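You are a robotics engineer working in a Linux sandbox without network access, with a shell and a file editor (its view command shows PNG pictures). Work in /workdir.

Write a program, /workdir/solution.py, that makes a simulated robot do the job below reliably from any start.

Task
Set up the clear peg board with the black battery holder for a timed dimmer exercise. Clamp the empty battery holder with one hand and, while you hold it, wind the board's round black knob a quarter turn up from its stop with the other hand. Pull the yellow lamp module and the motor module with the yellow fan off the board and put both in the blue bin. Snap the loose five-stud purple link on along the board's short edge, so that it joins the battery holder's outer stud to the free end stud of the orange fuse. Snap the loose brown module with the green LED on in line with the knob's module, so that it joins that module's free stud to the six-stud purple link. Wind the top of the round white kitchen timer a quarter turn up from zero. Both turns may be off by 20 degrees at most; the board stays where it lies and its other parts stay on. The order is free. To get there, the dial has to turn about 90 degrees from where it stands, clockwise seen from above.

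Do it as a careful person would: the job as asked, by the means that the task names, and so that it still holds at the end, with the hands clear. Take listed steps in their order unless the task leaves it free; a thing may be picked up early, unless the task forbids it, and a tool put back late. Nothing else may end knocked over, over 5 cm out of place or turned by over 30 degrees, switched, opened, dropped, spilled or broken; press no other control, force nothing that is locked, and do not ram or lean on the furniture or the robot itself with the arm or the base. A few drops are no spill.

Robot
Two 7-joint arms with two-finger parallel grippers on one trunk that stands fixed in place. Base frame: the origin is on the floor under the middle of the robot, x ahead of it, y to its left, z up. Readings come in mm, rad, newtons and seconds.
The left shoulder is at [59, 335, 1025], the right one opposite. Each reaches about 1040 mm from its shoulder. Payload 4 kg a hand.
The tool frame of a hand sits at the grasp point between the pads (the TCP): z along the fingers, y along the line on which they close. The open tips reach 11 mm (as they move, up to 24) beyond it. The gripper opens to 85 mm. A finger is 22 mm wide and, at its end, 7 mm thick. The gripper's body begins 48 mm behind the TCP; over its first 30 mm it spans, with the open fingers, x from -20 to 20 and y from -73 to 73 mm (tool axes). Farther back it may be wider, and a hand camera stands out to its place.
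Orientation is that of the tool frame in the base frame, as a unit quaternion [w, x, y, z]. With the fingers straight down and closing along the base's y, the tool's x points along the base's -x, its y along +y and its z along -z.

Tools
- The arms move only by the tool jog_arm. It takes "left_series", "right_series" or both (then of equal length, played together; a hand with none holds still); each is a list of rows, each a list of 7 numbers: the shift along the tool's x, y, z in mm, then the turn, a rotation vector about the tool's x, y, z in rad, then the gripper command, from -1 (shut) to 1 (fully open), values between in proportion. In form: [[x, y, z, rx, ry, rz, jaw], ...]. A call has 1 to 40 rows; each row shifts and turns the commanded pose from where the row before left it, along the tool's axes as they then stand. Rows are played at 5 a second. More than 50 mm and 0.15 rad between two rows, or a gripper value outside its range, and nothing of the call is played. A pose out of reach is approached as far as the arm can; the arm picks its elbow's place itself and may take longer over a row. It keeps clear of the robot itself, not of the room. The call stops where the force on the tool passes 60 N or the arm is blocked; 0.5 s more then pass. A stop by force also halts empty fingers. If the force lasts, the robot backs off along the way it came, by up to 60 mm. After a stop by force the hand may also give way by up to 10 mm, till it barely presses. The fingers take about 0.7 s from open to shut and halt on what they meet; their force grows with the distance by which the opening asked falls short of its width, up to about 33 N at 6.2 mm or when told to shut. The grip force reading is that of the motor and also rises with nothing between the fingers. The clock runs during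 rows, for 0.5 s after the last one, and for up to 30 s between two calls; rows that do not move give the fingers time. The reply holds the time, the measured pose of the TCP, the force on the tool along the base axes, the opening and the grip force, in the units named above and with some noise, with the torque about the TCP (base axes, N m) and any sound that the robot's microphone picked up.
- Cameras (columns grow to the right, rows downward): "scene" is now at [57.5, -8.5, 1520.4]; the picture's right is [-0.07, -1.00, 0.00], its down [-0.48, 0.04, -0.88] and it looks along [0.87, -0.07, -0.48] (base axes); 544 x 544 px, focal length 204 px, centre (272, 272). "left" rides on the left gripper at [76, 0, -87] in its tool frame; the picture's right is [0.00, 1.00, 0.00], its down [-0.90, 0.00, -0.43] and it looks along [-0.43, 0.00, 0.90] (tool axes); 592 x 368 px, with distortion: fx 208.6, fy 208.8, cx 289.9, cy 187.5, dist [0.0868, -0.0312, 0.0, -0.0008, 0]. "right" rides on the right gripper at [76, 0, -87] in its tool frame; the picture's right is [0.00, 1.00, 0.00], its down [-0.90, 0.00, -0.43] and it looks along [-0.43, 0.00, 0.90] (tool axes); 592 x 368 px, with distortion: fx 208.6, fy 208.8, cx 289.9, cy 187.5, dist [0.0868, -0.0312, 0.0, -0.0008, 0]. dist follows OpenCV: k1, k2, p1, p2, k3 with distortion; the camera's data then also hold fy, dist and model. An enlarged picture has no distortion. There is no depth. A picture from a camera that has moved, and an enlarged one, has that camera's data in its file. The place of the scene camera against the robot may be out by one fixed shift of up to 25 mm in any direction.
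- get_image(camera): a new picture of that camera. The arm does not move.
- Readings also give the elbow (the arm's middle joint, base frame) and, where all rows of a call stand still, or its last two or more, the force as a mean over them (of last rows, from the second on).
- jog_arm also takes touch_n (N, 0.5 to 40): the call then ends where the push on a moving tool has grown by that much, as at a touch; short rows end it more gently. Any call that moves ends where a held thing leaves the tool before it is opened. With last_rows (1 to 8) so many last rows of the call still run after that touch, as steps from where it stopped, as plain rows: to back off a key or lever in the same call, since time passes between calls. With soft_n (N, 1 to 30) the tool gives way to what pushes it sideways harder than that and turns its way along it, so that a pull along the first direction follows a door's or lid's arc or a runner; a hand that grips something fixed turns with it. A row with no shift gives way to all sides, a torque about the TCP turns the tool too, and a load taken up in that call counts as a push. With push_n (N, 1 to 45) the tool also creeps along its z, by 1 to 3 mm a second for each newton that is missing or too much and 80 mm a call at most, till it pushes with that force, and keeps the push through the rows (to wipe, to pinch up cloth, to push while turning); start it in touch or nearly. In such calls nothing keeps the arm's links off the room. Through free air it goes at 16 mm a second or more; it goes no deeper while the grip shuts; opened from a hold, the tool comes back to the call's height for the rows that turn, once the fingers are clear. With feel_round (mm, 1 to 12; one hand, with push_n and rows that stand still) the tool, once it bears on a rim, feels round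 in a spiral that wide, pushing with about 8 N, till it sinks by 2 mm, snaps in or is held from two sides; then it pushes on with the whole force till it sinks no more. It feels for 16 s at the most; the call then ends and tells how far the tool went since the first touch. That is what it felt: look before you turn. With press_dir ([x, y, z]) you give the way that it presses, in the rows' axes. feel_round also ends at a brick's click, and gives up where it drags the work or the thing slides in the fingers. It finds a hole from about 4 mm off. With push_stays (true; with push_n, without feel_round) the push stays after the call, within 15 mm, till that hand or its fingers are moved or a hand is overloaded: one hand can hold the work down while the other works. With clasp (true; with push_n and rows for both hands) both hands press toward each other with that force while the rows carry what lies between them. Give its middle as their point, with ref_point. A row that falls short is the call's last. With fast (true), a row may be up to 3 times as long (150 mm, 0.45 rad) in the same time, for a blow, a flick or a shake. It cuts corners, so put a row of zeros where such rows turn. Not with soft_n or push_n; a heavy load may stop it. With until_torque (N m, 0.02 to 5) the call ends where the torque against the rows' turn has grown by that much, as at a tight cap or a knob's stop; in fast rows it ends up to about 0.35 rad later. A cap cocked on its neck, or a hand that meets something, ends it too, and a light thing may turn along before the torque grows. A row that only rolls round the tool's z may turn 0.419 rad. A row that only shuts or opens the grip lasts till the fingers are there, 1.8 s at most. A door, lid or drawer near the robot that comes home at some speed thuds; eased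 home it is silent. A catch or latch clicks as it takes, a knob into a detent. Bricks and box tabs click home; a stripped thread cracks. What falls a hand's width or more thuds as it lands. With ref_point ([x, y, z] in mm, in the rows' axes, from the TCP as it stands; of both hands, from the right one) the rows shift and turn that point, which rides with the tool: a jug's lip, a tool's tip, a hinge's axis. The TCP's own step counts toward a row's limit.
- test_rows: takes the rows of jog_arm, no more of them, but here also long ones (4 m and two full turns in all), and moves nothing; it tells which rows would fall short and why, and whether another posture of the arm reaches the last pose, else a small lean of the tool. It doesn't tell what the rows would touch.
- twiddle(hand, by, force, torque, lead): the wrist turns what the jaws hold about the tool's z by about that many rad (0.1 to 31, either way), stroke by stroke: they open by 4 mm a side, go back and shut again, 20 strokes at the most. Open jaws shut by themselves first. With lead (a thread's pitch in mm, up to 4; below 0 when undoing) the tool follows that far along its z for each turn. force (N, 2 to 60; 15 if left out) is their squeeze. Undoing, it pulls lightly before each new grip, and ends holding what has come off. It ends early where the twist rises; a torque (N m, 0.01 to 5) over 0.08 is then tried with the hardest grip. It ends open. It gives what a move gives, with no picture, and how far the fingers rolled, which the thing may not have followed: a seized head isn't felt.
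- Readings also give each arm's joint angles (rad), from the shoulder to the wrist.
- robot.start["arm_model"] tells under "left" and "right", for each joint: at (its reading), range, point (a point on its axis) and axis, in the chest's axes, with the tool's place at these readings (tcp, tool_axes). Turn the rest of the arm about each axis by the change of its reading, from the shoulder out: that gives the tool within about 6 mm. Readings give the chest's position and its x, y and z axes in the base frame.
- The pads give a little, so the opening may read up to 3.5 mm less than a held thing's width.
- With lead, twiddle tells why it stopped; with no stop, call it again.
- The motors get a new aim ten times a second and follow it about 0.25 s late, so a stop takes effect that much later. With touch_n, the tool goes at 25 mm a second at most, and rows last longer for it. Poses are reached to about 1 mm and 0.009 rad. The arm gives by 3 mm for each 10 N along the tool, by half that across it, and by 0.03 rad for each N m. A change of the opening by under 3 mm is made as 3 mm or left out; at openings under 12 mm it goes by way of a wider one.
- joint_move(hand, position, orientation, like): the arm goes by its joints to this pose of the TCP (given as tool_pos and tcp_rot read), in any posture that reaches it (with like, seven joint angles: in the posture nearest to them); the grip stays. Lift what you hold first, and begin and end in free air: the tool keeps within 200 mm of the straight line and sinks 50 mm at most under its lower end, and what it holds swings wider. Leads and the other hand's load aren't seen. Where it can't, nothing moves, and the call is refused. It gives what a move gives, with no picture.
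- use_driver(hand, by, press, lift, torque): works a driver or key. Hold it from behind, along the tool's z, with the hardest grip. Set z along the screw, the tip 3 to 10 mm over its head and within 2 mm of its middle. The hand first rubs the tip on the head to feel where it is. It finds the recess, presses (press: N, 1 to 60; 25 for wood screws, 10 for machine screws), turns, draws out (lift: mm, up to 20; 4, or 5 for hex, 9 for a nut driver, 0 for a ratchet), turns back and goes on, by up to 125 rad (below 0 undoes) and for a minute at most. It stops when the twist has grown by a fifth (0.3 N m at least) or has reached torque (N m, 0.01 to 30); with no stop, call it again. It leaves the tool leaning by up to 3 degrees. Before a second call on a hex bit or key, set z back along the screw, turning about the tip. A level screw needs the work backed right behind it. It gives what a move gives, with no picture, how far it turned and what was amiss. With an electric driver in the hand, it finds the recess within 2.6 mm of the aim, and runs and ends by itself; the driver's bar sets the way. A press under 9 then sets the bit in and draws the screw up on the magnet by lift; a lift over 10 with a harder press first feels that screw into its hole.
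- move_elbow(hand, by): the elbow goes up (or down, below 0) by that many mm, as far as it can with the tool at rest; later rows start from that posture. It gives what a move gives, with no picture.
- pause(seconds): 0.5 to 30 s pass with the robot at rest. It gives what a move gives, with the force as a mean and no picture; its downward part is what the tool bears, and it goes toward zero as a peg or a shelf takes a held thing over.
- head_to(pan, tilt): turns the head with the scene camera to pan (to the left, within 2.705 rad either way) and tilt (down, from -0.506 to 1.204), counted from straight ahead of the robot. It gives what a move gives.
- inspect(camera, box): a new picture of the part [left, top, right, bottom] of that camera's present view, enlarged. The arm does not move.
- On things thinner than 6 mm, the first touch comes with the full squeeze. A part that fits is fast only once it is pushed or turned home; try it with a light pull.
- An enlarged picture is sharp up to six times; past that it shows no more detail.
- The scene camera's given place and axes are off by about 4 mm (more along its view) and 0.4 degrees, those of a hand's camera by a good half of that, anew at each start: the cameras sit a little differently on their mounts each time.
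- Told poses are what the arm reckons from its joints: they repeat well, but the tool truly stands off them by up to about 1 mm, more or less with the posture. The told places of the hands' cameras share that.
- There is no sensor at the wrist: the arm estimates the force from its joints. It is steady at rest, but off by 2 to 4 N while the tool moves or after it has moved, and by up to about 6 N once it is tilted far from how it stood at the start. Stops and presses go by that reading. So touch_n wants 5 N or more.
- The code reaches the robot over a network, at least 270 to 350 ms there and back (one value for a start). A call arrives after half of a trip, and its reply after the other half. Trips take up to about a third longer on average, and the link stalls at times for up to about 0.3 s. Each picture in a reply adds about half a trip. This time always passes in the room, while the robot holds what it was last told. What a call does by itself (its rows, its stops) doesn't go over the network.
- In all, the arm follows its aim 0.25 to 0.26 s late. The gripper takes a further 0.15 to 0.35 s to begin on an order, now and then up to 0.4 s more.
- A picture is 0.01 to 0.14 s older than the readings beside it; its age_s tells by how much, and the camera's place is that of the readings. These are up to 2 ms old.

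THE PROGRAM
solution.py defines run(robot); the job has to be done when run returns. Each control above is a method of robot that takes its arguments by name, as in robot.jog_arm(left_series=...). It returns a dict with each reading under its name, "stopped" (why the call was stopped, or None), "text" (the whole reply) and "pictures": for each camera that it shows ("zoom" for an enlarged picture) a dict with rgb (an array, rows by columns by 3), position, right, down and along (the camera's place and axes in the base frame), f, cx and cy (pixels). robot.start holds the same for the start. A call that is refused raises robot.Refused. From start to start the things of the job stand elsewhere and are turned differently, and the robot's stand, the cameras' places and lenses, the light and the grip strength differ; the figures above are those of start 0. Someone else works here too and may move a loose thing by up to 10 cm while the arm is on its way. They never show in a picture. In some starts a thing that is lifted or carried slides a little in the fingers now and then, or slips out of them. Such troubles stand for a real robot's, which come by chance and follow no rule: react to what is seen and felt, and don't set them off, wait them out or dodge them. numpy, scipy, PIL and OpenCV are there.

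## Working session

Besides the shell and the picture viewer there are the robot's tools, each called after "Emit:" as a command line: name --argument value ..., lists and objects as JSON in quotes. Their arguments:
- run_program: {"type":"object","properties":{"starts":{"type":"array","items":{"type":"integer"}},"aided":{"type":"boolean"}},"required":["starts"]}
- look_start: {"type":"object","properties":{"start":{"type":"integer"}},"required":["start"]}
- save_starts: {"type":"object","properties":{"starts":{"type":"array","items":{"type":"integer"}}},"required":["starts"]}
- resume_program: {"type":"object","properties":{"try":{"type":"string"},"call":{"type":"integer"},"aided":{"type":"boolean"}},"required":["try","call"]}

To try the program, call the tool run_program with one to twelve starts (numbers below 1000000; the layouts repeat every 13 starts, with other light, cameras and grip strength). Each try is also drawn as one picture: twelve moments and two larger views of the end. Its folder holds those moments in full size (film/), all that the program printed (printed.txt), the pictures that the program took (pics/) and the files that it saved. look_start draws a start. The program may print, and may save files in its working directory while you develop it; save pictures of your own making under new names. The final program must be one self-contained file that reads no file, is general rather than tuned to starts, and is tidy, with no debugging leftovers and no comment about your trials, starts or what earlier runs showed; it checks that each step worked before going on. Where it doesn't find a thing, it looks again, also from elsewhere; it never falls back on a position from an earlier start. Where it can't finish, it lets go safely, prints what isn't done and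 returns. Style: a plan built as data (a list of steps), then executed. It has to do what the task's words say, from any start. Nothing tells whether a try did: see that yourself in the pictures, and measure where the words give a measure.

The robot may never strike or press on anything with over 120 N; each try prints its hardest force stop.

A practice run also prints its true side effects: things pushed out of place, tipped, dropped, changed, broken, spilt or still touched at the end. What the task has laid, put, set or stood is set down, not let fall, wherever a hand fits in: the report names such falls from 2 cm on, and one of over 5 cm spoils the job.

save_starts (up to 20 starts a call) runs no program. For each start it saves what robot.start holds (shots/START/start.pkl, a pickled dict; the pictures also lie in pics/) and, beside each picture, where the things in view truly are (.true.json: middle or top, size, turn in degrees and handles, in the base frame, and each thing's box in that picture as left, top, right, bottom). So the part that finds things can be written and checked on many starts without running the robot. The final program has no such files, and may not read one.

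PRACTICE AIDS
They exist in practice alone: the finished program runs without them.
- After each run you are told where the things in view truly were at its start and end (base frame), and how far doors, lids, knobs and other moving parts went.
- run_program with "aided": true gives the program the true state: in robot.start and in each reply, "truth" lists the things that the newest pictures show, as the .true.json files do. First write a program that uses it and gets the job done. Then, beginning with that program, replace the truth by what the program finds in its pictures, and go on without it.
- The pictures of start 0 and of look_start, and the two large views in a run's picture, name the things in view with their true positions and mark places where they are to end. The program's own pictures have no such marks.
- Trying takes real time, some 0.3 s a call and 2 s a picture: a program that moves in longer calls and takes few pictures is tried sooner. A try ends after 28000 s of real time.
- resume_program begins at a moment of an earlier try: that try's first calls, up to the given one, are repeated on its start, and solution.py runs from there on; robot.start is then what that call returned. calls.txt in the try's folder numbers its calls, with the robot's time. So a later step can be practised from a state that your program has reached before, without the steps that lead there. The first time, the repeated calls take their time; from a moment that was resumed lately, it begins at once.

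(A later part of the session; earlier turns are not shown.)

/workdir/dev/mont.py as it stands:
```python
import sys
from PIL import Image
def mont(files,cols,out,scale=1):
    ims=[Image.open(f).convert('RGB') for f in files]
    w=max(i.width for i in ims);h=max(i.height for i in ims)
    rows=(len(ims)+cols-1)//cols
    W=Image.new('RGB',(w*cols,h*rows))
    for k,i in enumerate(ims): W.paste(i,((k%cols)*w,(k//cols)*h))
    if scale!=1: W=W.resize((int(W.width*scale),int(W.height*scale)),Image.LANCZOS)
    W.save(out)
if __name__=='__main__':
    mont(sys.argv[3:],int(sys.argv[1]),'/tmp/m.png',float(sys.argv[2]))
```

Emit:
run_program --starts '[0]'

```text
start 0: the program ran to its end; ended at 38 s after 33 calls; force stops 0; side effects: none; picture: runs/003_start0/film.png
truly, at the start (base frame, mm): battery holder middle [688.0, 168.0, 915.0], turned -90.0 degrees; dimmer knob middle [583.0, 28.0, 924.0], turned to 0.0 degrees (shut 0.0, open 270.0); lamp module middle [639.0, 84.0, 928.0], turned -90.0 degrees; spares bin middle [911.0, 25.0, 962.0], turned -141.0 degrees; fan motor middle [639.0, -28.0, 929.0], turned -90.0 degrees; practice board middle [639.0, 70.0, 904.0], turned -90.0 degrees; dial middle [775.0, -258.0, 948.0], turned to 0.0 degrees (shut 0.0, open 355.0); green led module middle [539.0, -150.0, 906.0], turned 0.0 degrees; magnifying glass middle [548.0, 680.0, 909.0], turned -80.0 degrees; medium link middle [555.0, 0.0, 917.0], turned -90.0 degrees; fan key middle [583.0, -28.0, 920.0], slid to -0.0 (shut 0.0, open 3.0); battery middle [595.0, -278.0, 911.0], turned 0.0 degrees; push key module middle [583.0, -28.0, 911.0], turned -90.0 degrees; fan middle [639.0, -28.0, 950.0], turned to -0.0 degrees (shut 0.0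, open 360.0)
truly, at the end (base frame, mm): battery holder middle [688.0, 168.0, 915.0], turned -90.0 degrees; dimmer knob middle [583.0, 28.0, 924.0], turned to 0.0 degrees (shut 0.0, open 270.0); lamp module middle [639.0, 84.0, 928.0], turned -90.0 degrees; spares bin middle [911.0, 25.0, 962.0], turned -141.0 degrees; fan motor middle [639.0, -28.0, 929.0], turned -90.0 degrees; practice board middle [639.0, 70.0, 904.0], turned -90.0 degrees; dial middle [775.0, -258.0, 948.0], turned to 0.0 degrees (shut 0.0, open 355.0); back bay spring middle [707.0, 194.0, 920.0], slid to -0.0 (shut 0.0, open 3.0); five-stud link middle [669.0, 280.0, 905.0], turned 0.0 degrees; front bay spring middle [688.0, 142.0, 920.0], slid to -0.0 (shut 0.0, open 3.0); fuse module middle [555.0, 168.0, 910.0], turned -90.0 degrees; medium link middle [555.0, 112.0, 917.0], turned -90.0 degrees; lamp switch middle [580.0, 84.0, 917.0], slid to 0.0 (shut 0.0, open 6.0); lamp switch module middle [583.0, 84.0, 910.0], turned -90.0 degrees; six-stud link middle [667.0, 42.0, 910.0], turned -90.0 degrees; battery middle [595.0, -278.0, 911.0], turned 0.0 degrees
truly, parts that move: dimmer knob turns from 0 (shut) to 270 (open) degrees: 0 at the start, 0 to 0 on the way, 0 at the end; dial turns from 0 (shut) to 355 (open) degrees: 0 at the start, 0 to 0 on the way, 0 at the end; fan key slides from 0 (shut) to 3 (open) mm: -0 at the start, -0 to -0 on the way, -0 at the end; fan turns from 0 (shut) to 360 (open) degrees: -0 at the start, -0 to -0 on the way, -0 at the end; right side bench drawer slides from 0 (shut) to 415 (open) mm: 0 at the start, 0 to 0 on the way, 0 at the end; lamp switch slides from 0 (shut) to 6 (open) mm: 0 at the start, 0 to 0 on the way, 0 at the end; back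 bay spring slides from 0 (shut) to 3 (open) mm: -0 at the start, -0 to -0 on the way, -0 at the end; front bay spring slides from 0 (shut) to 3 (open) mm: -0 at the start, -0 to -0 on the way, -0 at the end
move right [ 450 -400 1150] -> [449.5, -400.0, 1151.3] None [1.2, -0.2, 1.4] [-0.852, 0.325, -0.986, 1.274, 0.267, 1.679, 3.065] []
sc_board 6.00 times; it has an f, cx and cy of its own
sc_timer 6.00 times; it has an f, cx and cy of its own
sc_bin 6.00 times; it has an f, cx and cy of its own
move right [ 640 -258 1030] -> [640.9, -259.2, 1028.7] None [-0.4, -0.8, 1.7] [-0.297, 0.628, -0.827, 1.264, 0.586, 1.216, 2.616] []
timer_z 6.04 times; it has an f, cx and cy of its own
move right [ 600   20 1020] -> [600.8, 18.7, 1021.0] None [-0.5, -0.9, 0.8] [0.421, 0.969, -0.71, 0.508, 0.583, 1.758, 2.391] []
b0_knob 5.03 times; it has an f, cx and cy of its own
b0_fan 5.09 times; it has an f, cx and cy of its own
b0_lamp 5.10 times; it has an f, cx and cy of its own
b0_hold 5.16 times; it has an f, cx and cy of its own
b0_fuse 5.21 times; it has an f, cx and cy of its own
sc_grip 2.50 times; it has an f, cx and cy of its own
move right [ 600   20 1020] -> [599.6, 19.9, 1020.4] None [1.1, -2.3, 1.4] [0.356, 1.145, -1.609, 0.504, 1.389, 1.953, 3.058] []
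b1_knob 5.04 times; it has an f, cx and cy of its own
b1_fan 5.10 times; it has an f, cx and cy of its own
b1_lamp 5.04 times; it has an f, cx and cy of its own
b1_hold 5.09 times; it has an f, cx and cy of its own
sc_grip2 2.50 times; it has an f, cx and cy of its own
move right [ 500 -300 1100] -> [498.7, -300.0, 1099.6] None [1.9, 0.5, 0.4] [-0.656, 0.761, -1.616, 1.297, 0.785, 1.794, 2.384] []
move left [ 500  400 1100] -> [499.5, 401.5, 1100.5] None [0.3, -0.7, 0.3] [0.14, 0.326, 0.452, 1.312, -0.141, 1.534, -2.847] []
move left [ 680  230 1000] -> [680.6, 229.0, 999.1] None [-1.0, 0.6, -0.9] [0.394, 0.895, 0.747, 0.724, -0.557, 1.662, -3.063] []
l0_link 3.08 times; it has an f, cx and cy of its own
l0_hold 3.07 times; it has an f, cx and cy of its own
l0_fuse 3.16 times; it has an f, cx and cy of its own
l0_lamp 3.15 times; it has an f, cx and cy of its own
```

```bash
cd /workdir/runs/003_start0; python3 ../../dev/mont.py 3 1 sc_board.png sc_timer.png sc_bin.png sc_grip.png sc_grip2.png timer_z.png; cp /tmp/m.png /tmp/m1.png;  python3 ../../dev/mont.py 3 1 b0_*.png b1_*.png l0.png l0_link.png l0_hold.png
```

```text
(no output)
```

View /tmp/m1.png

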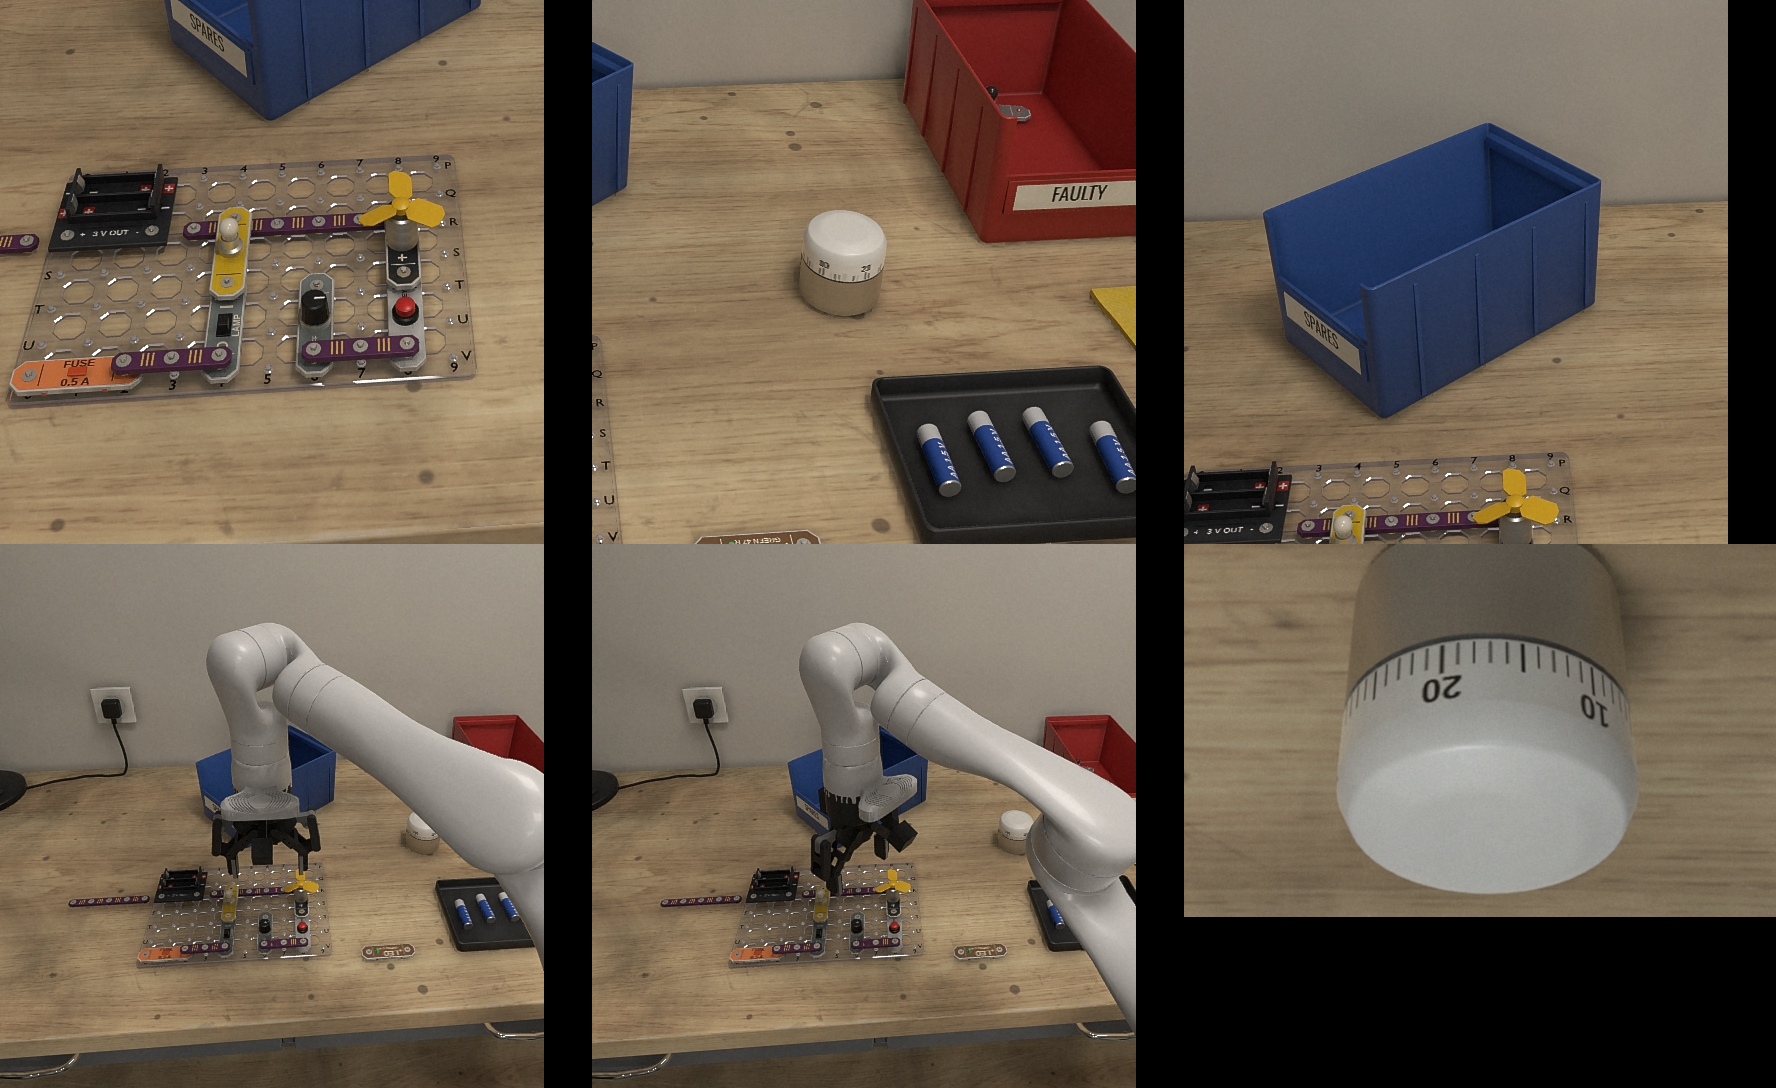

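View /tmp/m.png

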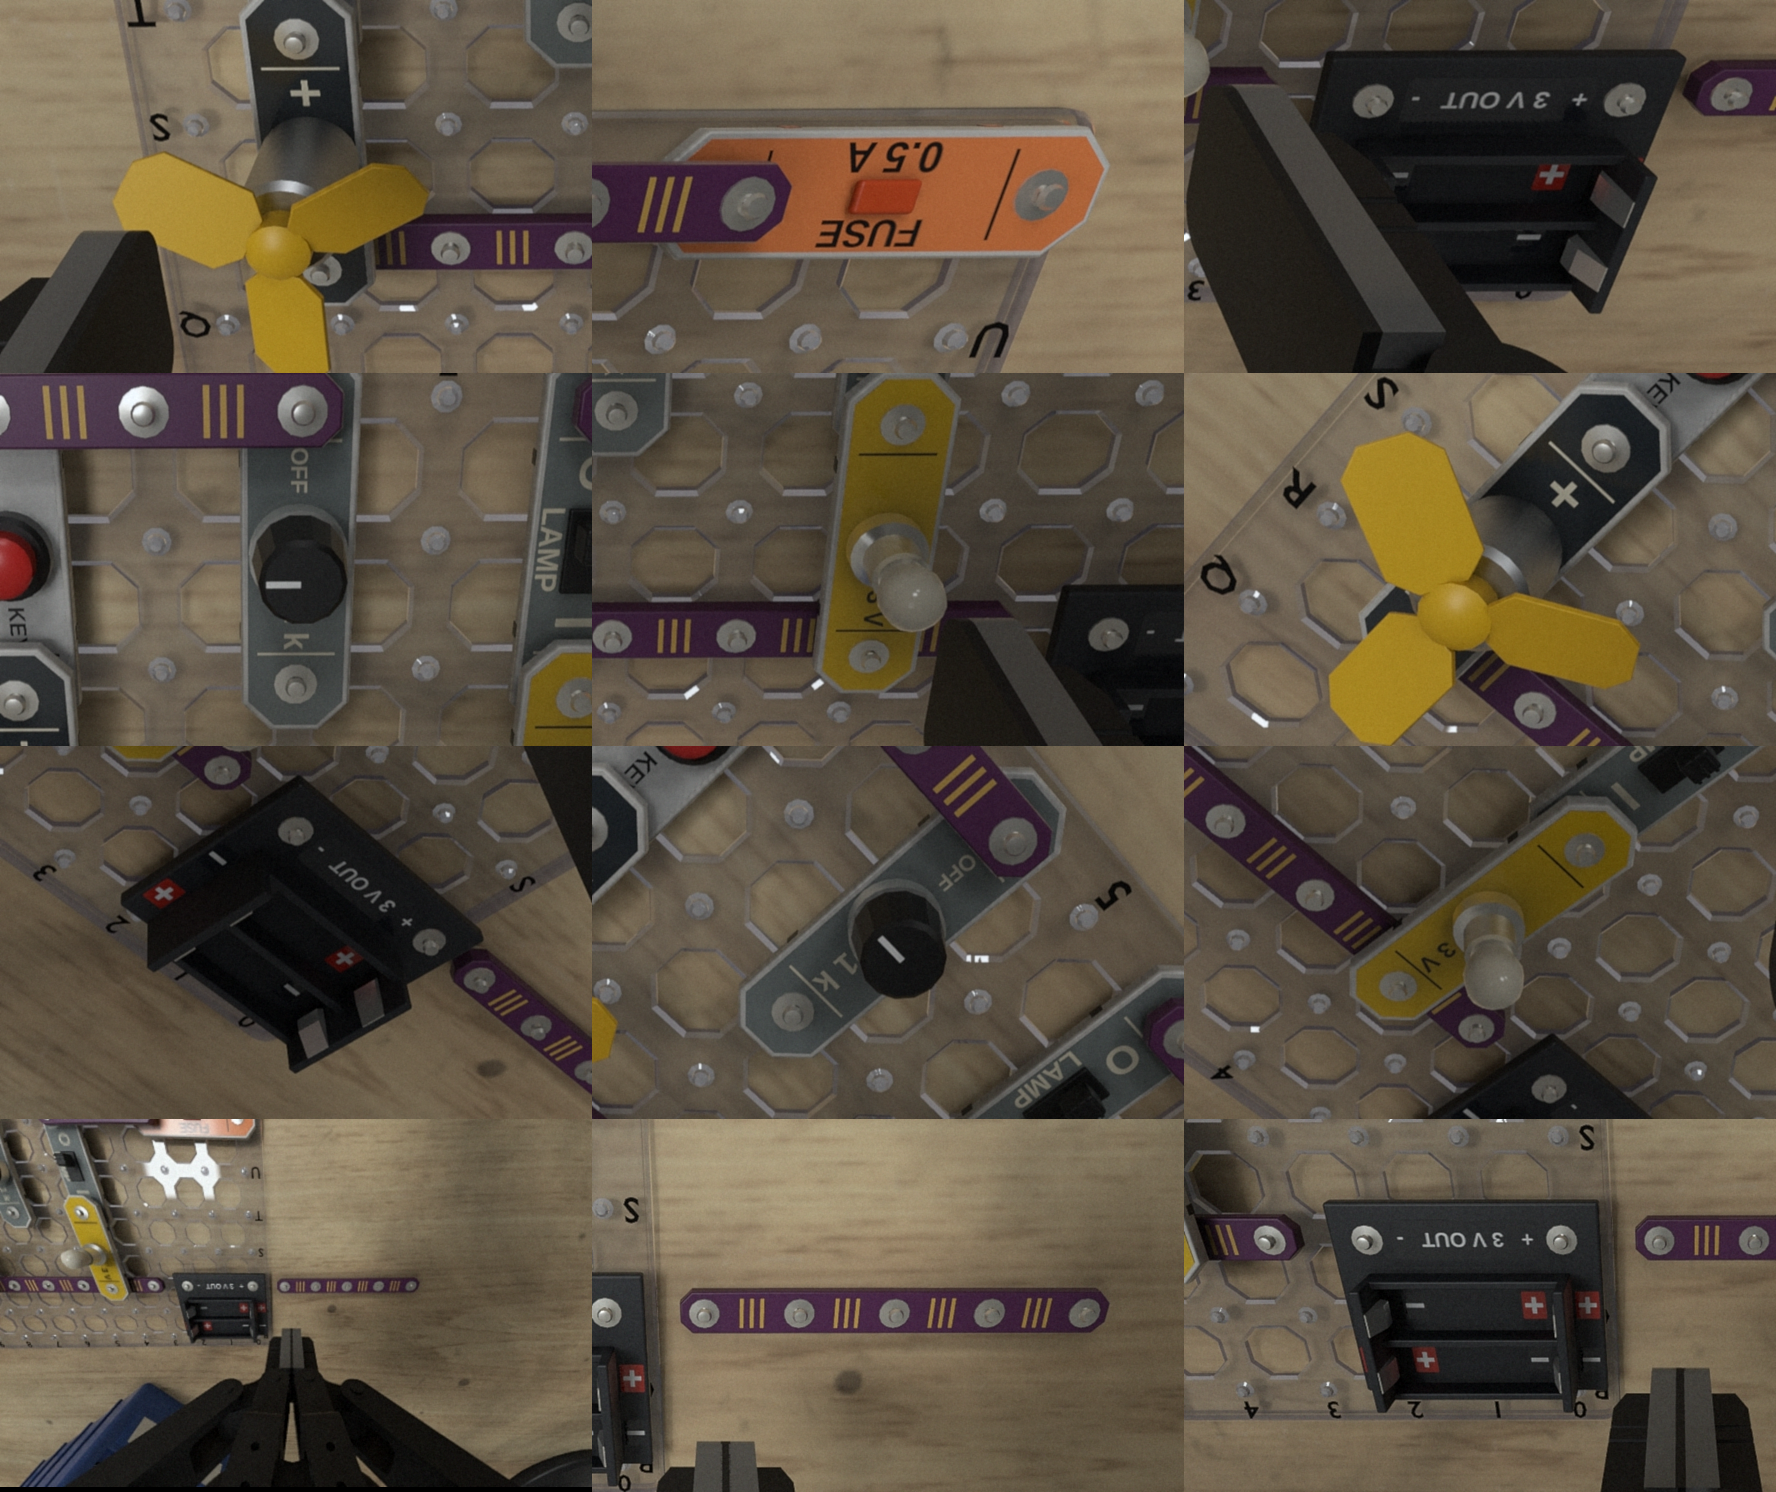

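```bash
cd /workdir; cat > dev/base.py <<'EOF'
import numpy as np, pickle, math
from scipy.spatial.transform import Rotation as Rot
from PIL import Image
np.set_printoptions(precision=2,suppress=True,linewidth=200)
def q2R(q): return Rot.from_quat([q[1],q[2],q[3],q[0]]).as_matrix()
def R2q(R):
    q=Rot.from_matrix(R).as_quat(); return [float(q[3]),float(q[0]),float(q[1]),float(q[2])]
DOWN=np.diag([-1.,1.,-1.])
def Rz(a): c,s=math.cos(a),math.sin(a); return np.array([[c,-s,0],[s,c,0],[0,0,1.]])
def Ry(a): c,s=math.cos(a),math.sin(a); return np.array([[c,0,s],[0,1,0],[-s,0,c]])
def Rx(a): c,s=math.cos(a),math.sin(a); return np.array([[1,0,0],[0,c,-s],[0,s,c]])
rad=math.radians
def tool(cam_az,pitch=0,roll=0):
    "cam_az: azimuth of tool x (camera side); pitch>0: fingers point toward the camera side"
    return Rz(rad(cam_az))@np.diag([1.,-1,-1])@Ry(rad(pitch))@Rx(rad(roll))
def wrap(a): return (a+np.pi)%(2*np.pi)-np.pi
LIM=np.array([3.054,2.199,3.054,2.53,3.054,2.042,3.054])
def ik(h,p,R,sw=0):
    sg=1 if h=='left' else -1
    S=np.array([60,330*sg,1025.]); W=np.array(p)-309.5*R[:,2]; L1,L2=420.7,314.3
    d=np.linalg.norm(W-S)
    if d>L1+L2-0.5: return None
    n=(W-S)/d; a=(L1*L1-L2*L2+d*d)/(2*d); r=math.sqrt(L1*L1-a*a)
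    up=np.array([0,0,1.])-n*n[2]; up/=np.linalg.norm(up); out=np.cross(up,n)*sg
    E=S+a*n+r*(math.cos(sw)*up+math.sin(sw)*out)
    u=(E-S)/L1; a1=math.atan2(u[1],u[0]); q2=math.acos(u[2]); M=Rz(a1)@Ry(q2)
    f=M.T@(W-E)/L2; a3=math.atan2(f[1],f[0]); q4=math.acos(f[2]); M=M@Rz(a3)@Ry(q4)
    T=M.T@R@np.diag([-1.,-1,1]); a5=math.atan2(T[1,2],T[0,2]); q6=math.acos(T[2,2]); a7=math.atan2(T[2,1],-T[2,0])
    return np.array([-sg*a1,q2,sg*a3,q4,sg*a5,q6,sg*a7])
def project(pic,P):
    d=np.array(P,float)-pic['position']
    x,y,z=d@pic['right'],d@pic['down'],d@pic['along']
    x/=z;y/=z
    if 'dist' in pic:
        k1,k2,p1,p2,k3=pic['dist']; r2=x*x+y*y; g=1+k1*r2+k2*r2*r2+k3*r2**3
        x,y=x*g+2*p1*x*y+p2*(r2+2*x*x),y*g+p1*(r2+2*y*y)+2*p2*x*y
    return pic['cx']+pic['f']*x,pic['cy']+pic.get('fy',pic['f'])*y
def J(w): return float(np.clip(w/42.5-1,-1,1))
STD=('time','left_','right_','chest','head')
class Bot:
    def __init__(s,robot):
        s.r=robot; s.last=robot.start; s.jaw={'left':1.,'right':1.}; s.n=0; s.pics=dict(robot.start.get('pictures',{}))
    def pose(s,h): return np.array(s.last[h+'_tool_pos'],float),q2R(s.last[h+'_tcp_rot'])
    def say(s,tag,h):
        L=s.last
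        extra=[l for l in L['text'].split('\n') if not l.startswith(STD) and 'joints allow' not in l]
        print(f"{L['time']:.1f} {tag} {h[0]} p={L[h+'_tool_pos']} F={L[h+'_contact_force']} T={L[h+'_wrist_torque']} w={L[h+'_width']} g={L[h+'_gripper_force']}",L['stopped'] or '',extra or '')
    def rows(s,h,p,R,step=45,rstep=0.14,jaw=None):
        p0,R0=s.pose(h)
        rv=Rot.from_matrix(R0.T@R).as_rotvec()
        n=max(1,int(np.ceil(max(np.linalg.norm(p-p0)/step,np.linalg.norm(rv)/rstep))))
        if jaw is not None: s.jaw[h]=jaw
        out=[];Rc=R0
        for i in range(n):
            d=Rc.T@((p-p0)/n)
            out.append([*map(float,d),*map(float,rv/n),s.jaw[h]])
            Rc=Rc@Rot.from_rotvec(rv/n).as_matrix()
        return out
    def move(s,h,p,R=None,step=45,jaw=None,still=0,rstep=0.14,**k):
        if R is None: R=s.pose(h)[1]
        rows=s.rows(h,np.array(p,float),R,step,rstep,jaw=jaw)+[[0,0,0,0,0,0,s.jaw[h]]]*still
        for i in range(0,len(rows),40):
            s.last=s.r.jog_arm(**{h+'_series':rows[i:i+40]},**k)
            if s.last['stopped']: break
        s.say('move %s'%np.round(p,1),h)
        return s.last
    def raw(s,h,rows,**k):
        s.last=s.r.jog_arm(**{h+'_series':[[*map(float,r),s.jaw[h]] for r in rows]},**k); s.say('raw %s'%np.sum(rows,0),h); return s.last
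    def shift(s,h,d,n=1,still=0,**k):
        R=s.pose(h)[1]; return s.raw(h,[[*(R.T@np.array(d,float)/n),0,0,0]]*n+[[0]*6]*still,**k)
    def grip(s,h,w):
        s.jaw[h]=J(w); return s.raw(h,[[0]*6]*2)
    def jm(s,h,p,R,sw=0.2):
        q=ik(h,p,R,sw)
        s.last=s.r.joint_move(hand=h,position=[float(x) for x in p],orientation=R2q(R),like=[float(x) for x in q])
        s.say('jm %s'%np.round(p,1),h); print('    like',q,'got',s.last[h+'_joint angles'])
    def save(s,pic,name):
        Image.fromarray(pic['rgb']).save(name+'.png'); pickle.dump(pic,open(name+'.pkl','wb'))
    def get(s,cam,name=None):
        r=s.r.get_image(camera=cam); p=r['pictures'][cam]; s.pics[cam]=p; s.truth=r.get('truth')
        if name: s.save(p,name)
        return p
    def zoom(s,cam,P,name,k=6,fresh=False):
        pic=s.get(cam) if fresh or cam not in s.pics else s.pics[cam]
        u,v=project(pic,P); H,W=pic['rgb'].shape[:2]
        w,h=W/k/2,H/k/2
        u=min(max(u,w),W-w); v=min(max(v,h),H-h)
        r=s.r.inspect(camera=cam,box=[u-w,v-h,u+w,v+h]); s.save(r['pictures']['zoom'],name); s.truth=r.get('truth')
    def tr(s,*names):
        for t in s.truth or []:
            if any(n in t['name'] for n in names): print('      T',t['name'],t['centre'],'yaw',t.get('yaw'),'tilt',t.get('tilt'),t.get('now',''))
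class Frame:
    def __init__(s,x,y,yaw): s.c=np.array([x,y,0.]); s.yaw=yaw; s.R=Rz(rad(yaw))
    def __call__(s,x,y,z): return s.c+s.R@np.array([x,y,z],float)
EOF
cat dev/base.py > solution.py; cat >> solution.py <<'EOF'
def run(robot):
    b=Bot(robot); B=Frame(541,70,-90)
    b.move('left',[350,400,1200],tool(150))
    h='right'
    R=tool(0)
    b.jm(h,B(-14,0,1060),R)
    b.move(h,B(-14,0,1000),R,jaw=J(36))
    for i in range(3): b.raw(h,[[0]*6]*2)
    for d in [(0.5,0,0),(0.5,0,0),(0.5,0,0),(0.5,0,0),(-0.5,0,0),(-0.5,0,0),(-0.5,0,0),(0,1,0),(0,1,0),(0,-1,0),(0,-1,0)]: b.shift(h,d)
    for i in range(4): b.move(h,B(-14,0,1000),R)
    b.zoom(h,B(-14,0,920),'a',2,True)
    b.move(h,B(-14,0,950),R,step=15)
    b.move(h,B(-14,0,933),R,step=5,touch_n=8)
    b.zoom(h,B(-14,0,920),'b',2,True)
    b.grip(h,0)
    b.zoom(h,B(-14,0,920),'c',2,True)
    b.zoom('scene',B(-14,0,920),'s0',6,True); b.tr('board','lamp module')
    for i in range(10):
        b.shift(h,[0,0,1.5],still=2)
        if i%3==2: b.zoom('scene',B(-14,0,920),'s%d'%(i+1),6); b.tr('board','lamp module')
EOF
```

```text
(no output)
```

Emit:
run_program --starts '[11]' --aided true

```text
start 11: the program ran to its end; ended at 60 s after 45 calls; force stops 0; side effects: lamp is still touched; picture: runs/004_start11/film.png
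truly, at the start (base frame, mm): battery holder middle [590.0, 168.0, 915.0], turned -90.0 degrees; dimmer knob middle [485.0, 28.0, 924.0], turned to 0.0 degrees (shut 0.0, open 270.0); lamp module middle [541.0, 84.0, 928.0], turned -90.0 degrees; spares bin middle [766.0, 292.0, 962.0], turned 6.0 degrees; fan motor middle [541.0, -28.0, 929.0], turned -90.0 degrees; practice board middle [541.0, 70.0, 904.0], turned -90.0 degrees; dial middle [764.0, -139.0, 948.0], turned to 0.0 degrees (shut 0.0, open 355.0); medium link middle [457.0, 112.0, 917.0], turned -90.0 degrees; fuse module middle [457.0, 168.0, 910.0], turned -90.0 degrees; lamp switch module middle [485.0, 84.0, 910.0], turned -90.0 degrees; green led module middle [441.0, -150.0, 906.0], turned 0.0 degrees; fan middle [541.0, -28.0, 950.0], turned to -0.0 degrees (shut 0.0, open 360.0); medium link middle [457.0, 0.0, 917.0], turned -90.0 degrees; fan key middle [485.0, -28.0, 920.0], slid to -0.0 (shut 0.0, open 3.0); dimmer module middle [485.0, 28.0, 911.0], turned -90.0 degrees; push key module middle [485.0, -28.0, 911.0], turned -90.0 degrees
truly, at the end (base frame, mm): battery holder middle [589.0, 168.0, 915.0], turned -90.0 degrees; dimmer knob middle [485.0, 28.0, 924.0], turned to 0.0 degrees (shut 0.0, open 270.0); lamp module middle [541.0, 84.0, 944.0], turned -90.0 degrees; spares bin middle [766.0, 292.0, 962.0], turned 6.0 degrees; fan motor middle [541.0, -28.0, 929.0], turned -90.0 degrees; practice board middle [541.0, 70.0, 904.0], turned -90.0 degrees; dial middle [764.0, -139.0, 948.0], turned to 0.0 degrees (shut 0.0, open 355.0); six-stud link middle [569.0, 42.0, 910.0], turned -90.0 degrees; lamp switch middle [482.0, 84.0, 917.0], slid to 0.0 (shut 0.0, open 6.0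); lamp switch module middle [485.0, 84.0, 910.0], turned -90.0 degrees; dimmer module middle [485.0, 28.0, 911.0], turned -90.0 degrees; medium link middle [457.0, 112.0, 917.0], turned -90.0 degrees; fan middle [541.0, -28.0, 950.0], turned to 0.0 degrees (shut 0.0, open 360.0); medium link middle [457.0, 0.0, 917.0], turned -90.0 degrees; fuse module middle [457.0, 168.0, 910.0], turned -90.0 degrees; fan key middle [485.0, -28.0, 920.0], slid to -0.0 (shut 0.0, open 3.0)
truly, parts that move: dimmer knob turns from 0 (shut) to 270 (open) degrees: 0 at the start, 0 to 0 on the way, 0 at the end; dial turns from 0 (shut) to 355 (open) degrees: 0 at the start, 0 to 0 on the way, 0 at the end; fan turns from 0 (shut) to 360 (open) degrees: -0 at the start, -0 to -0 on the way, 0 at the end; fan key slides from 0 (shut) to 3 (open) mm: -0 at the start, -0 to -0 on the way, -0 at the end; lamp switch slides from 0 (shut) to 6 (open) mm: 0 at the start, 0 to 0 on the way, 0 at the end; front bay spring slides from 0 (shut) to 3 (open) mm: -0 at the start, -0 to -0 on the way, -0 at the end
-0.05, -0.25, -0.24] w=36.3 g=0.1  
33.0 move [ 541.   84. 1000.] r p=[542.0, 83.6, 1000.2] F=[0.4, 0.9, -0.9] T=[-0.16, 0.05, -0.19] w=36.3 g=0.0  
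34.0 move [ 541.   84. 1000.] r p=[540.7, 83.8, 1000.2] F=[0.6, 0.6, -0.7] T=[0.02, -0.1, -0.2] w=36.3 g=0.2  
35.0 move [ 541.   84. 1000.] r p=[540.6, 84.1, 999.2] F=[1.4, 0.6, -0.1] T=[0.05, -0.05, -0.11] w=36.3 g=0.0  
37.7 move [541.  84. 950.] r p=[540.6, 84.2, 950.9] F=[-0.3, 1.0, -0.3] T=[-0.18, -0.11, -0.25] w=36.3 g=0.1  
39.2 move [541.  84. 933.] r p=[541.4, 84.1, 932.1] F=[0.1, -0.7, -0.3] T=[0.25, -0.22, -0.16] w=36.3 g=0.0  
41.9 raw [0 0 0 0 0 0] r p=[541.4, 84.0, 932.1] F=[0.2, -1.4, -0.8] T=[0.19, -0.2, -0.22] w=22.6 g=32.7  
      T lamp module [541.0, 84.0, 928.0] yaw -90.0 tilt 0 
      T practice board [541.0, 70.0, 904.0] yaw -90.0 tilt 0 
45.4 raw [-0.01  0.01 -1.5   0.    0.    0.  ] r p=[541.2, 84.2, 934.0] F=[-0.4, -0.2, -0.3] T=[0.03, -0.18, -0.27] w=22.6 g=32.9  ['heard: pop']
46.8 raw [-0.01  0.01 -1.5   0.    0.    0.  ] r p=[541.3, 84.3, 935.3] F=[-0.5, -0.5, -0.1] T=[0.0, -0.35, -0.18] w=22.6 g=32.9  
48.2 raw [-0.01  0.01 -1.5   0.    0.    0.  ] r p=[541.3, 84.3, 937.1] F=[0.1, -0.8, 0.1] T=[0.12, -0.02, -0.22] w=22.6 g=32.4  
      T lamp module [541.0, 84.0, 933.0] yaw -90.0 tilt 0 
      T practice board [541.0, 70.0, 904.0] yaw -90.0 tilt 0 
50.1 raw [-0.01  0.01 -1.5   0.    0.    0.  ] r p=[541.3, 84.2, 938.3] F=[0.0, -1.2, 0.2] T=[0.19, -0.06, -0.18] w=22.6 g=32.8  
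51.5 raw [-0.01  0.01 -1.5   0.    0.    0.  ] r p=[541.1, 84.2, 940.4] F=[0.2, -1.0, 0.1] T=[0.2, -0.05, -0.16] w=22.6 g=32.5  
52.9 raw [-0.01  0.01 -1.5   0.    0.    0.  ] r p=[540.9, 84.1, 941.3] F=[0.4, -1.0, 0.1] T=[0.25, -0.03, -0.19] w=22.6 g=33.1  
      T lamp module [541.0, 84.0, 938.0] yaw -90.0 tilt 0 
      T practice board [541.0, 70.0, 904.0] yaw -90.0 tilt 0 
54.9 raw [-0.01  0.01 -1.5   0.    0.    0.  ] r p=[541.1, 84.2, 943.3] F=[0.1, -0.6, 0.1] T=[0.24, 0.05, -0.03] w=22.6 g=32.7  
56.3 raw [-0.01  0.01 -1.5   0.    0.    0.  ] r p=[541.2, 84.1, 944.2] F=[0.2, -0.8, -0.1] T=[0.24, -0.07, 0.01] w=22.6 g=33.1  
57.7 raw [-0.01  0.01 -1.5   0.    0.    0.  ] r p=[541.3, 83.8, 946.0] F=[0.1, -0.4, -0.1] T=[0.19, -0.23, -0.13] w=22.6 g=32.7  
      T lamp module [541.0, 84.0, 942.0] yaw -90.0 tilt 0 
      T practice board [541.0, 70.0, 904.0] yaw -90.0 tilt 0 
59.7 raw [-0.01  0.01 -1.5   0.    0.    0.  ] r p=[541.4, 84.0, 947.4] F=[0.3, -0.4, -0.1] T=[0.11, -0.19, -0.11] w=22.6 g=32.8
```

```bash
cd /workdir/runs/004_start11; head -24 printed.txt; python3 ../../dev/mont.py 3 1 a.png b.png c.png s0.png s3.png s9.png
```

```text
4.7 move [ 350  400 1200] l p=[351.2, 400.3, 1199.8] F=[-0.7, -1.5, -1.1] T=[0.12, -0.09, 0.01] w=85.1 g=0.1  
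15.0 jm [ 541.   84. 1060.] r p=[540.9, 83.9, 1060.1] F=[-1.0, 0.9, 1.5] T=[-0.14, -0.37, -0.31] w=85.1 g=0.1  
    like [ 0.67  0.92 -0.22  0.38  0.18  1.85 -0.76] got [0.677, 0.916, -0.166, 0.377, 0.136, 1.852, -0.738]
16.7 move [ 541.   84. 1000.] r p=[540.8, 83.6, 999.8] F=[-0.2, -0.4, -0.6] T=[-0.09, -0.25, -0.16] w=36.3 g=0.0  
17.9 raw [0 0 0 0 0 0] r p=[540.9, 83.7, 1000.0] F=[-0.2, -0.5, -0.6] T=[-0.07, -0.26, -0.16] w=36.3 g=0.1  
19.1 raw [0 0 0 0 0 0] r p=[540.9, 83.7, 999.9] F=[-0.2, -0.4, -0.6] T=[-0.09, -0.26, -0.16] w=36.3 g=0.0  
20.2 raw [0 0 0 0 0 0] r p=[540.9, 83.7, 999.9] F=[-0.2, -0.4, -0.6] T=[-0.09, -0.25, -0.16] w=36.3 g=0.1  
21.2 raw [ 0.5 -0.   0.   0.   0.   0. ] r p=[542.0, 83.8, 999.8] F=[0.0, -0.3, -0.7] T=[-0.04, -0.05, -0.2] w=36.3 g=0.1  
22.2 raw [ 0.5 -0.   0.   0.   0.   0. ] r p=[541.9, 83.8, 999.8] F=[0.1, -0.3, -0.7] T=[-0.05, -0.04, -0.2] w=36.3 g=0.1  
23.2 raw [ 0.5 -0.   0.   0.   0.   0. ] r p=[542.7, 83.8, 1000.0] F=[-0.1, -0.1, -0.6] T=[0.03, -0.02, -0.22] w=36.3 g=0.1  
24.2 raw [ 0.5 -0.   0.   0.   0.   0. ] r p=[542.7, 83.8, 1000.1] F=[-0.1, 0.0, -0.6] T=[0.02, -0.01, -0.22] w=36.3 g=0.0  
25.2 raw [-0.5  0.  -0.   0.   0.   0. ] r p=[542.7, 83.8, 1000.1] F=[-0.1, -0.1, -0.6] T=[0.03, -0.02, -0.22] w=36.3 g=0.0  
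26.1 raw [-0.5  0.  -0.   0.   0.   0. ] r p=[542.7, 83.8, 1000.1] F=[-0.1, 0.0, -0.5] T=[0.03, -0.02, -0.22] w=36.3 g=0.1  
27.1 raw [-0.5  0.  -0.   0.   0.   0. ] r p=[541.5, 83.7, 1000.1] F=[-0.2, -0.3, -0.4] T=[0.02, -0.14, -0.27] w=36.3 g=0.1  
28.1 raw [-0.01 -1.   -0.    0.    0.    0.  ] r p=[541.4, 84.8, 1000.0] F=[0.2, 0.4, -0.3] T=[0.09, -0.11, -0.26] w=36.3 g=0.0  
29.1 raw [-0.01 -1.   -0.    0.    0.    0.  ] r p=[541.2, 85.6, 999.7] F=[-0.3, -0.1, -0.6] T=[0.12, -0.14, -0.25] w=36.3 g=0.1  
30.1 raw [0.01 1.   0.   0.   0.   0.  ] r p=[541.7, 84.6, 999.8] F=[-0.3, -0.1, -0.8] T=[0.08, -0.19, -0.19] w=36.3 g=0.0  
31.1 raw [0.01 1.   0.   0.   0.   0.  ] r p=[541.8, 83.7, 999.8] F=[-0.3, 0.0, -0.6] T=[0.06, -0.16, -0.21] w=36.3 g=0.0  
32.1 move [ 541.   84. 1000.] r p=[540.6, 84.6, 1000.1] F=[0.2, 0.4, -1.1] T=[-0.05, -0.25, -0.24] w=36.3 g=0.1  
33.0 move [ 541.   84. 1000.] r p=[542.0, 83.6, 1000.2] F=[0.4, 0.9, -0.9] T=[-0.16, 0.05, -0.19] w=36.3 g=0.0  
34.0 move [ 541.   84. 1000.] r p=[540.7, 83.8, 1000.2] F=[0.6, 0.6, -0.7] T=[0.02, -0.1, -0.2] w=36.3 g=0.2  
35.0 move [ 541.   84. 1000.] r p=[540.6, 84.1, 999.2] F=[1.4, 0.6, -0.1] T=[0.05, -0.05, -0.11] w=36.3 g=0.0  
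37.7 move [541.  84. 950.] r p=[540.6, 84.2, 950.9] F=[-0.3, 1.0, -0.3] T=[-0.18, -0.11, -0.25] w=36.3 g=0.1  
39.2 move [541.  84. 933.] r p=[541.4, 84.1, 932.1] F=[0.1, -0.7, -0.3] T=[0.25, -0.22, -0.16] w=36.3 g=0.0  
```

View /tmp/m.png

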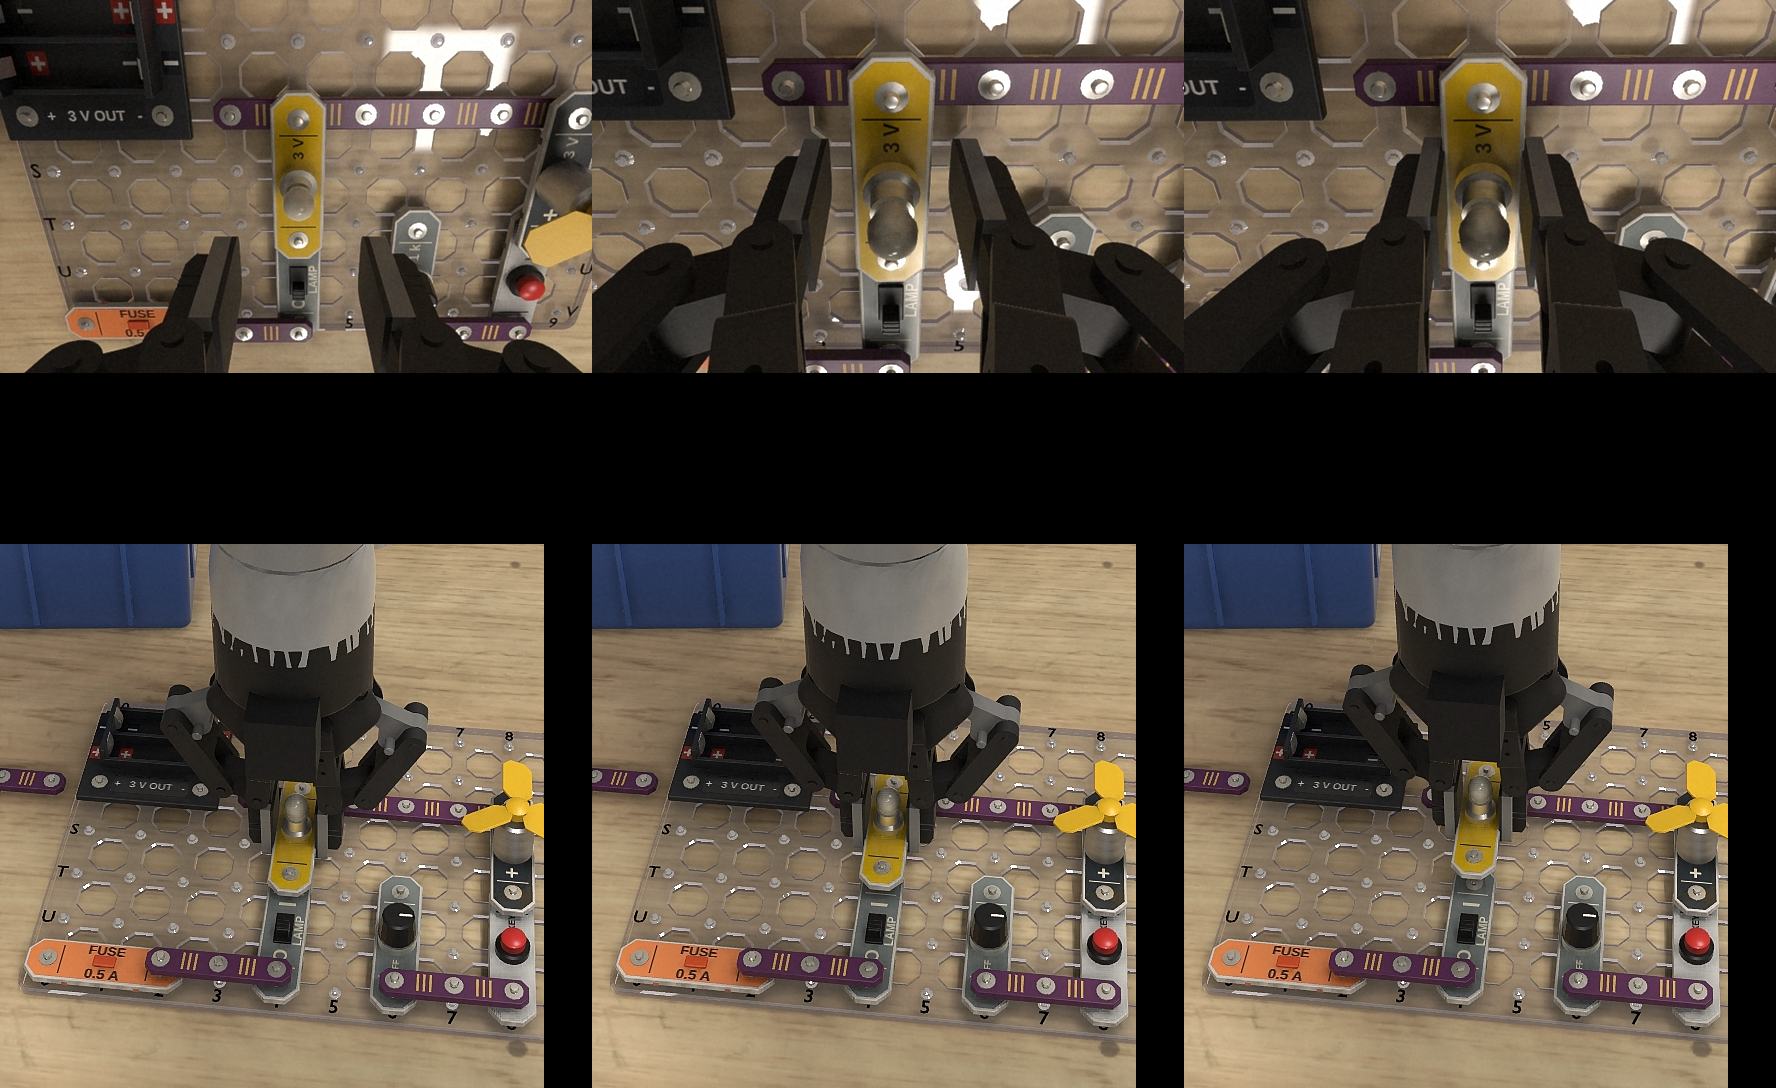

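```bash
cd /workdir; cat > dev/rect.py <<'EOF'
import sys,pickle,cv2,numpy as np
sys.path.insert(0,'/workdir/dev')
from base import *
def proj(pic,P):
    d=P-pic['position']; z=d@pic['along']; x=d@pic['right']/z; y=d@pic['down']/z
    if 'dist' in pic:
        k1,k2,p1,p2,k3=pic['dist']; r2=x*x+y*y; g=1+k1*r2+k2*r2*r2+k3*r2**3
        x,y=x*g+2*p1*x*y+p2*(r2+2*x*x),y*g+p1*(r2+2*y*y)+2*p2*x*y
    return np.stack([pic['cx']+pic['f']*x,pic['cy']+pic.get('fy',pic['f'])*y],-1)
def rect(pic,B,c,half,z,s=6,grid=10):
    xs=np.arange(-half[0],half[0],1/s)+c[0]; ys=c[1]-np.arange(-half[1],half[1],1/s)
    X,Y=np.meshgrid(xs,ys); P=np.stack([X,Y,np.full_like(X,z)],-1)@B.R.T+B.c
    uv=proj(pic,P).astype(np.float32)
    im=cv2.remap(pic['rgb'],uv[...,0]-0.5,uv[...,1]-0.5,cv2.INTER_CUBIC)
    if grid:
        o=im.copy()
        for g in np.arange(-300,300,grid):
            u=int(round((g+half[0])*s)); v=int(round((g+half[1])*s))
            col=(255,0,0) if g==0 else (0,255,255)
            cv2.line(o,(u,0),(u,9999),col,1); cv2.line(o,(0,v),(9999,v),col,1)
        im=cv2.addWeighted(im,0.7,o,0.3,0)
    return im
def L(f): return pickle.load(open(f,'rb'))
if __name__=='__main__':
    B=Frame(639,70,-90); d='/workdir/runs/003_start0/'
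    ims=[rect(L(d+'b0_fan.pkl'),B,(98,0),(45,45),950),rect(L(d+'b1_fan.pkl'),B,(98,0),(45,45),950),rect(L(d+'b0_knob.pkl'),B,(42,-56),(45,45),931),
    rect(L(d+'l0_hold.pkl'),B,(-98,49),(45,45),912),rect(L(d+'l0_hold.pkl'),B,(-98,49),(45,45),926),rect(L(d+'b1_hold.pkl'),B,(-98,49),(45,45),926)]
    ims=[np.clip(255*(i/255.)**0.65,0,255).astype(np.uint8) for i in ims]
    Image.fromarray(np.vstack([np.hstack(ims[:3]),np.hstack(ims[3:])])).save('/tmp/m.png')
EOF
python3 dev/rect.py
```

```text
(no output)
```

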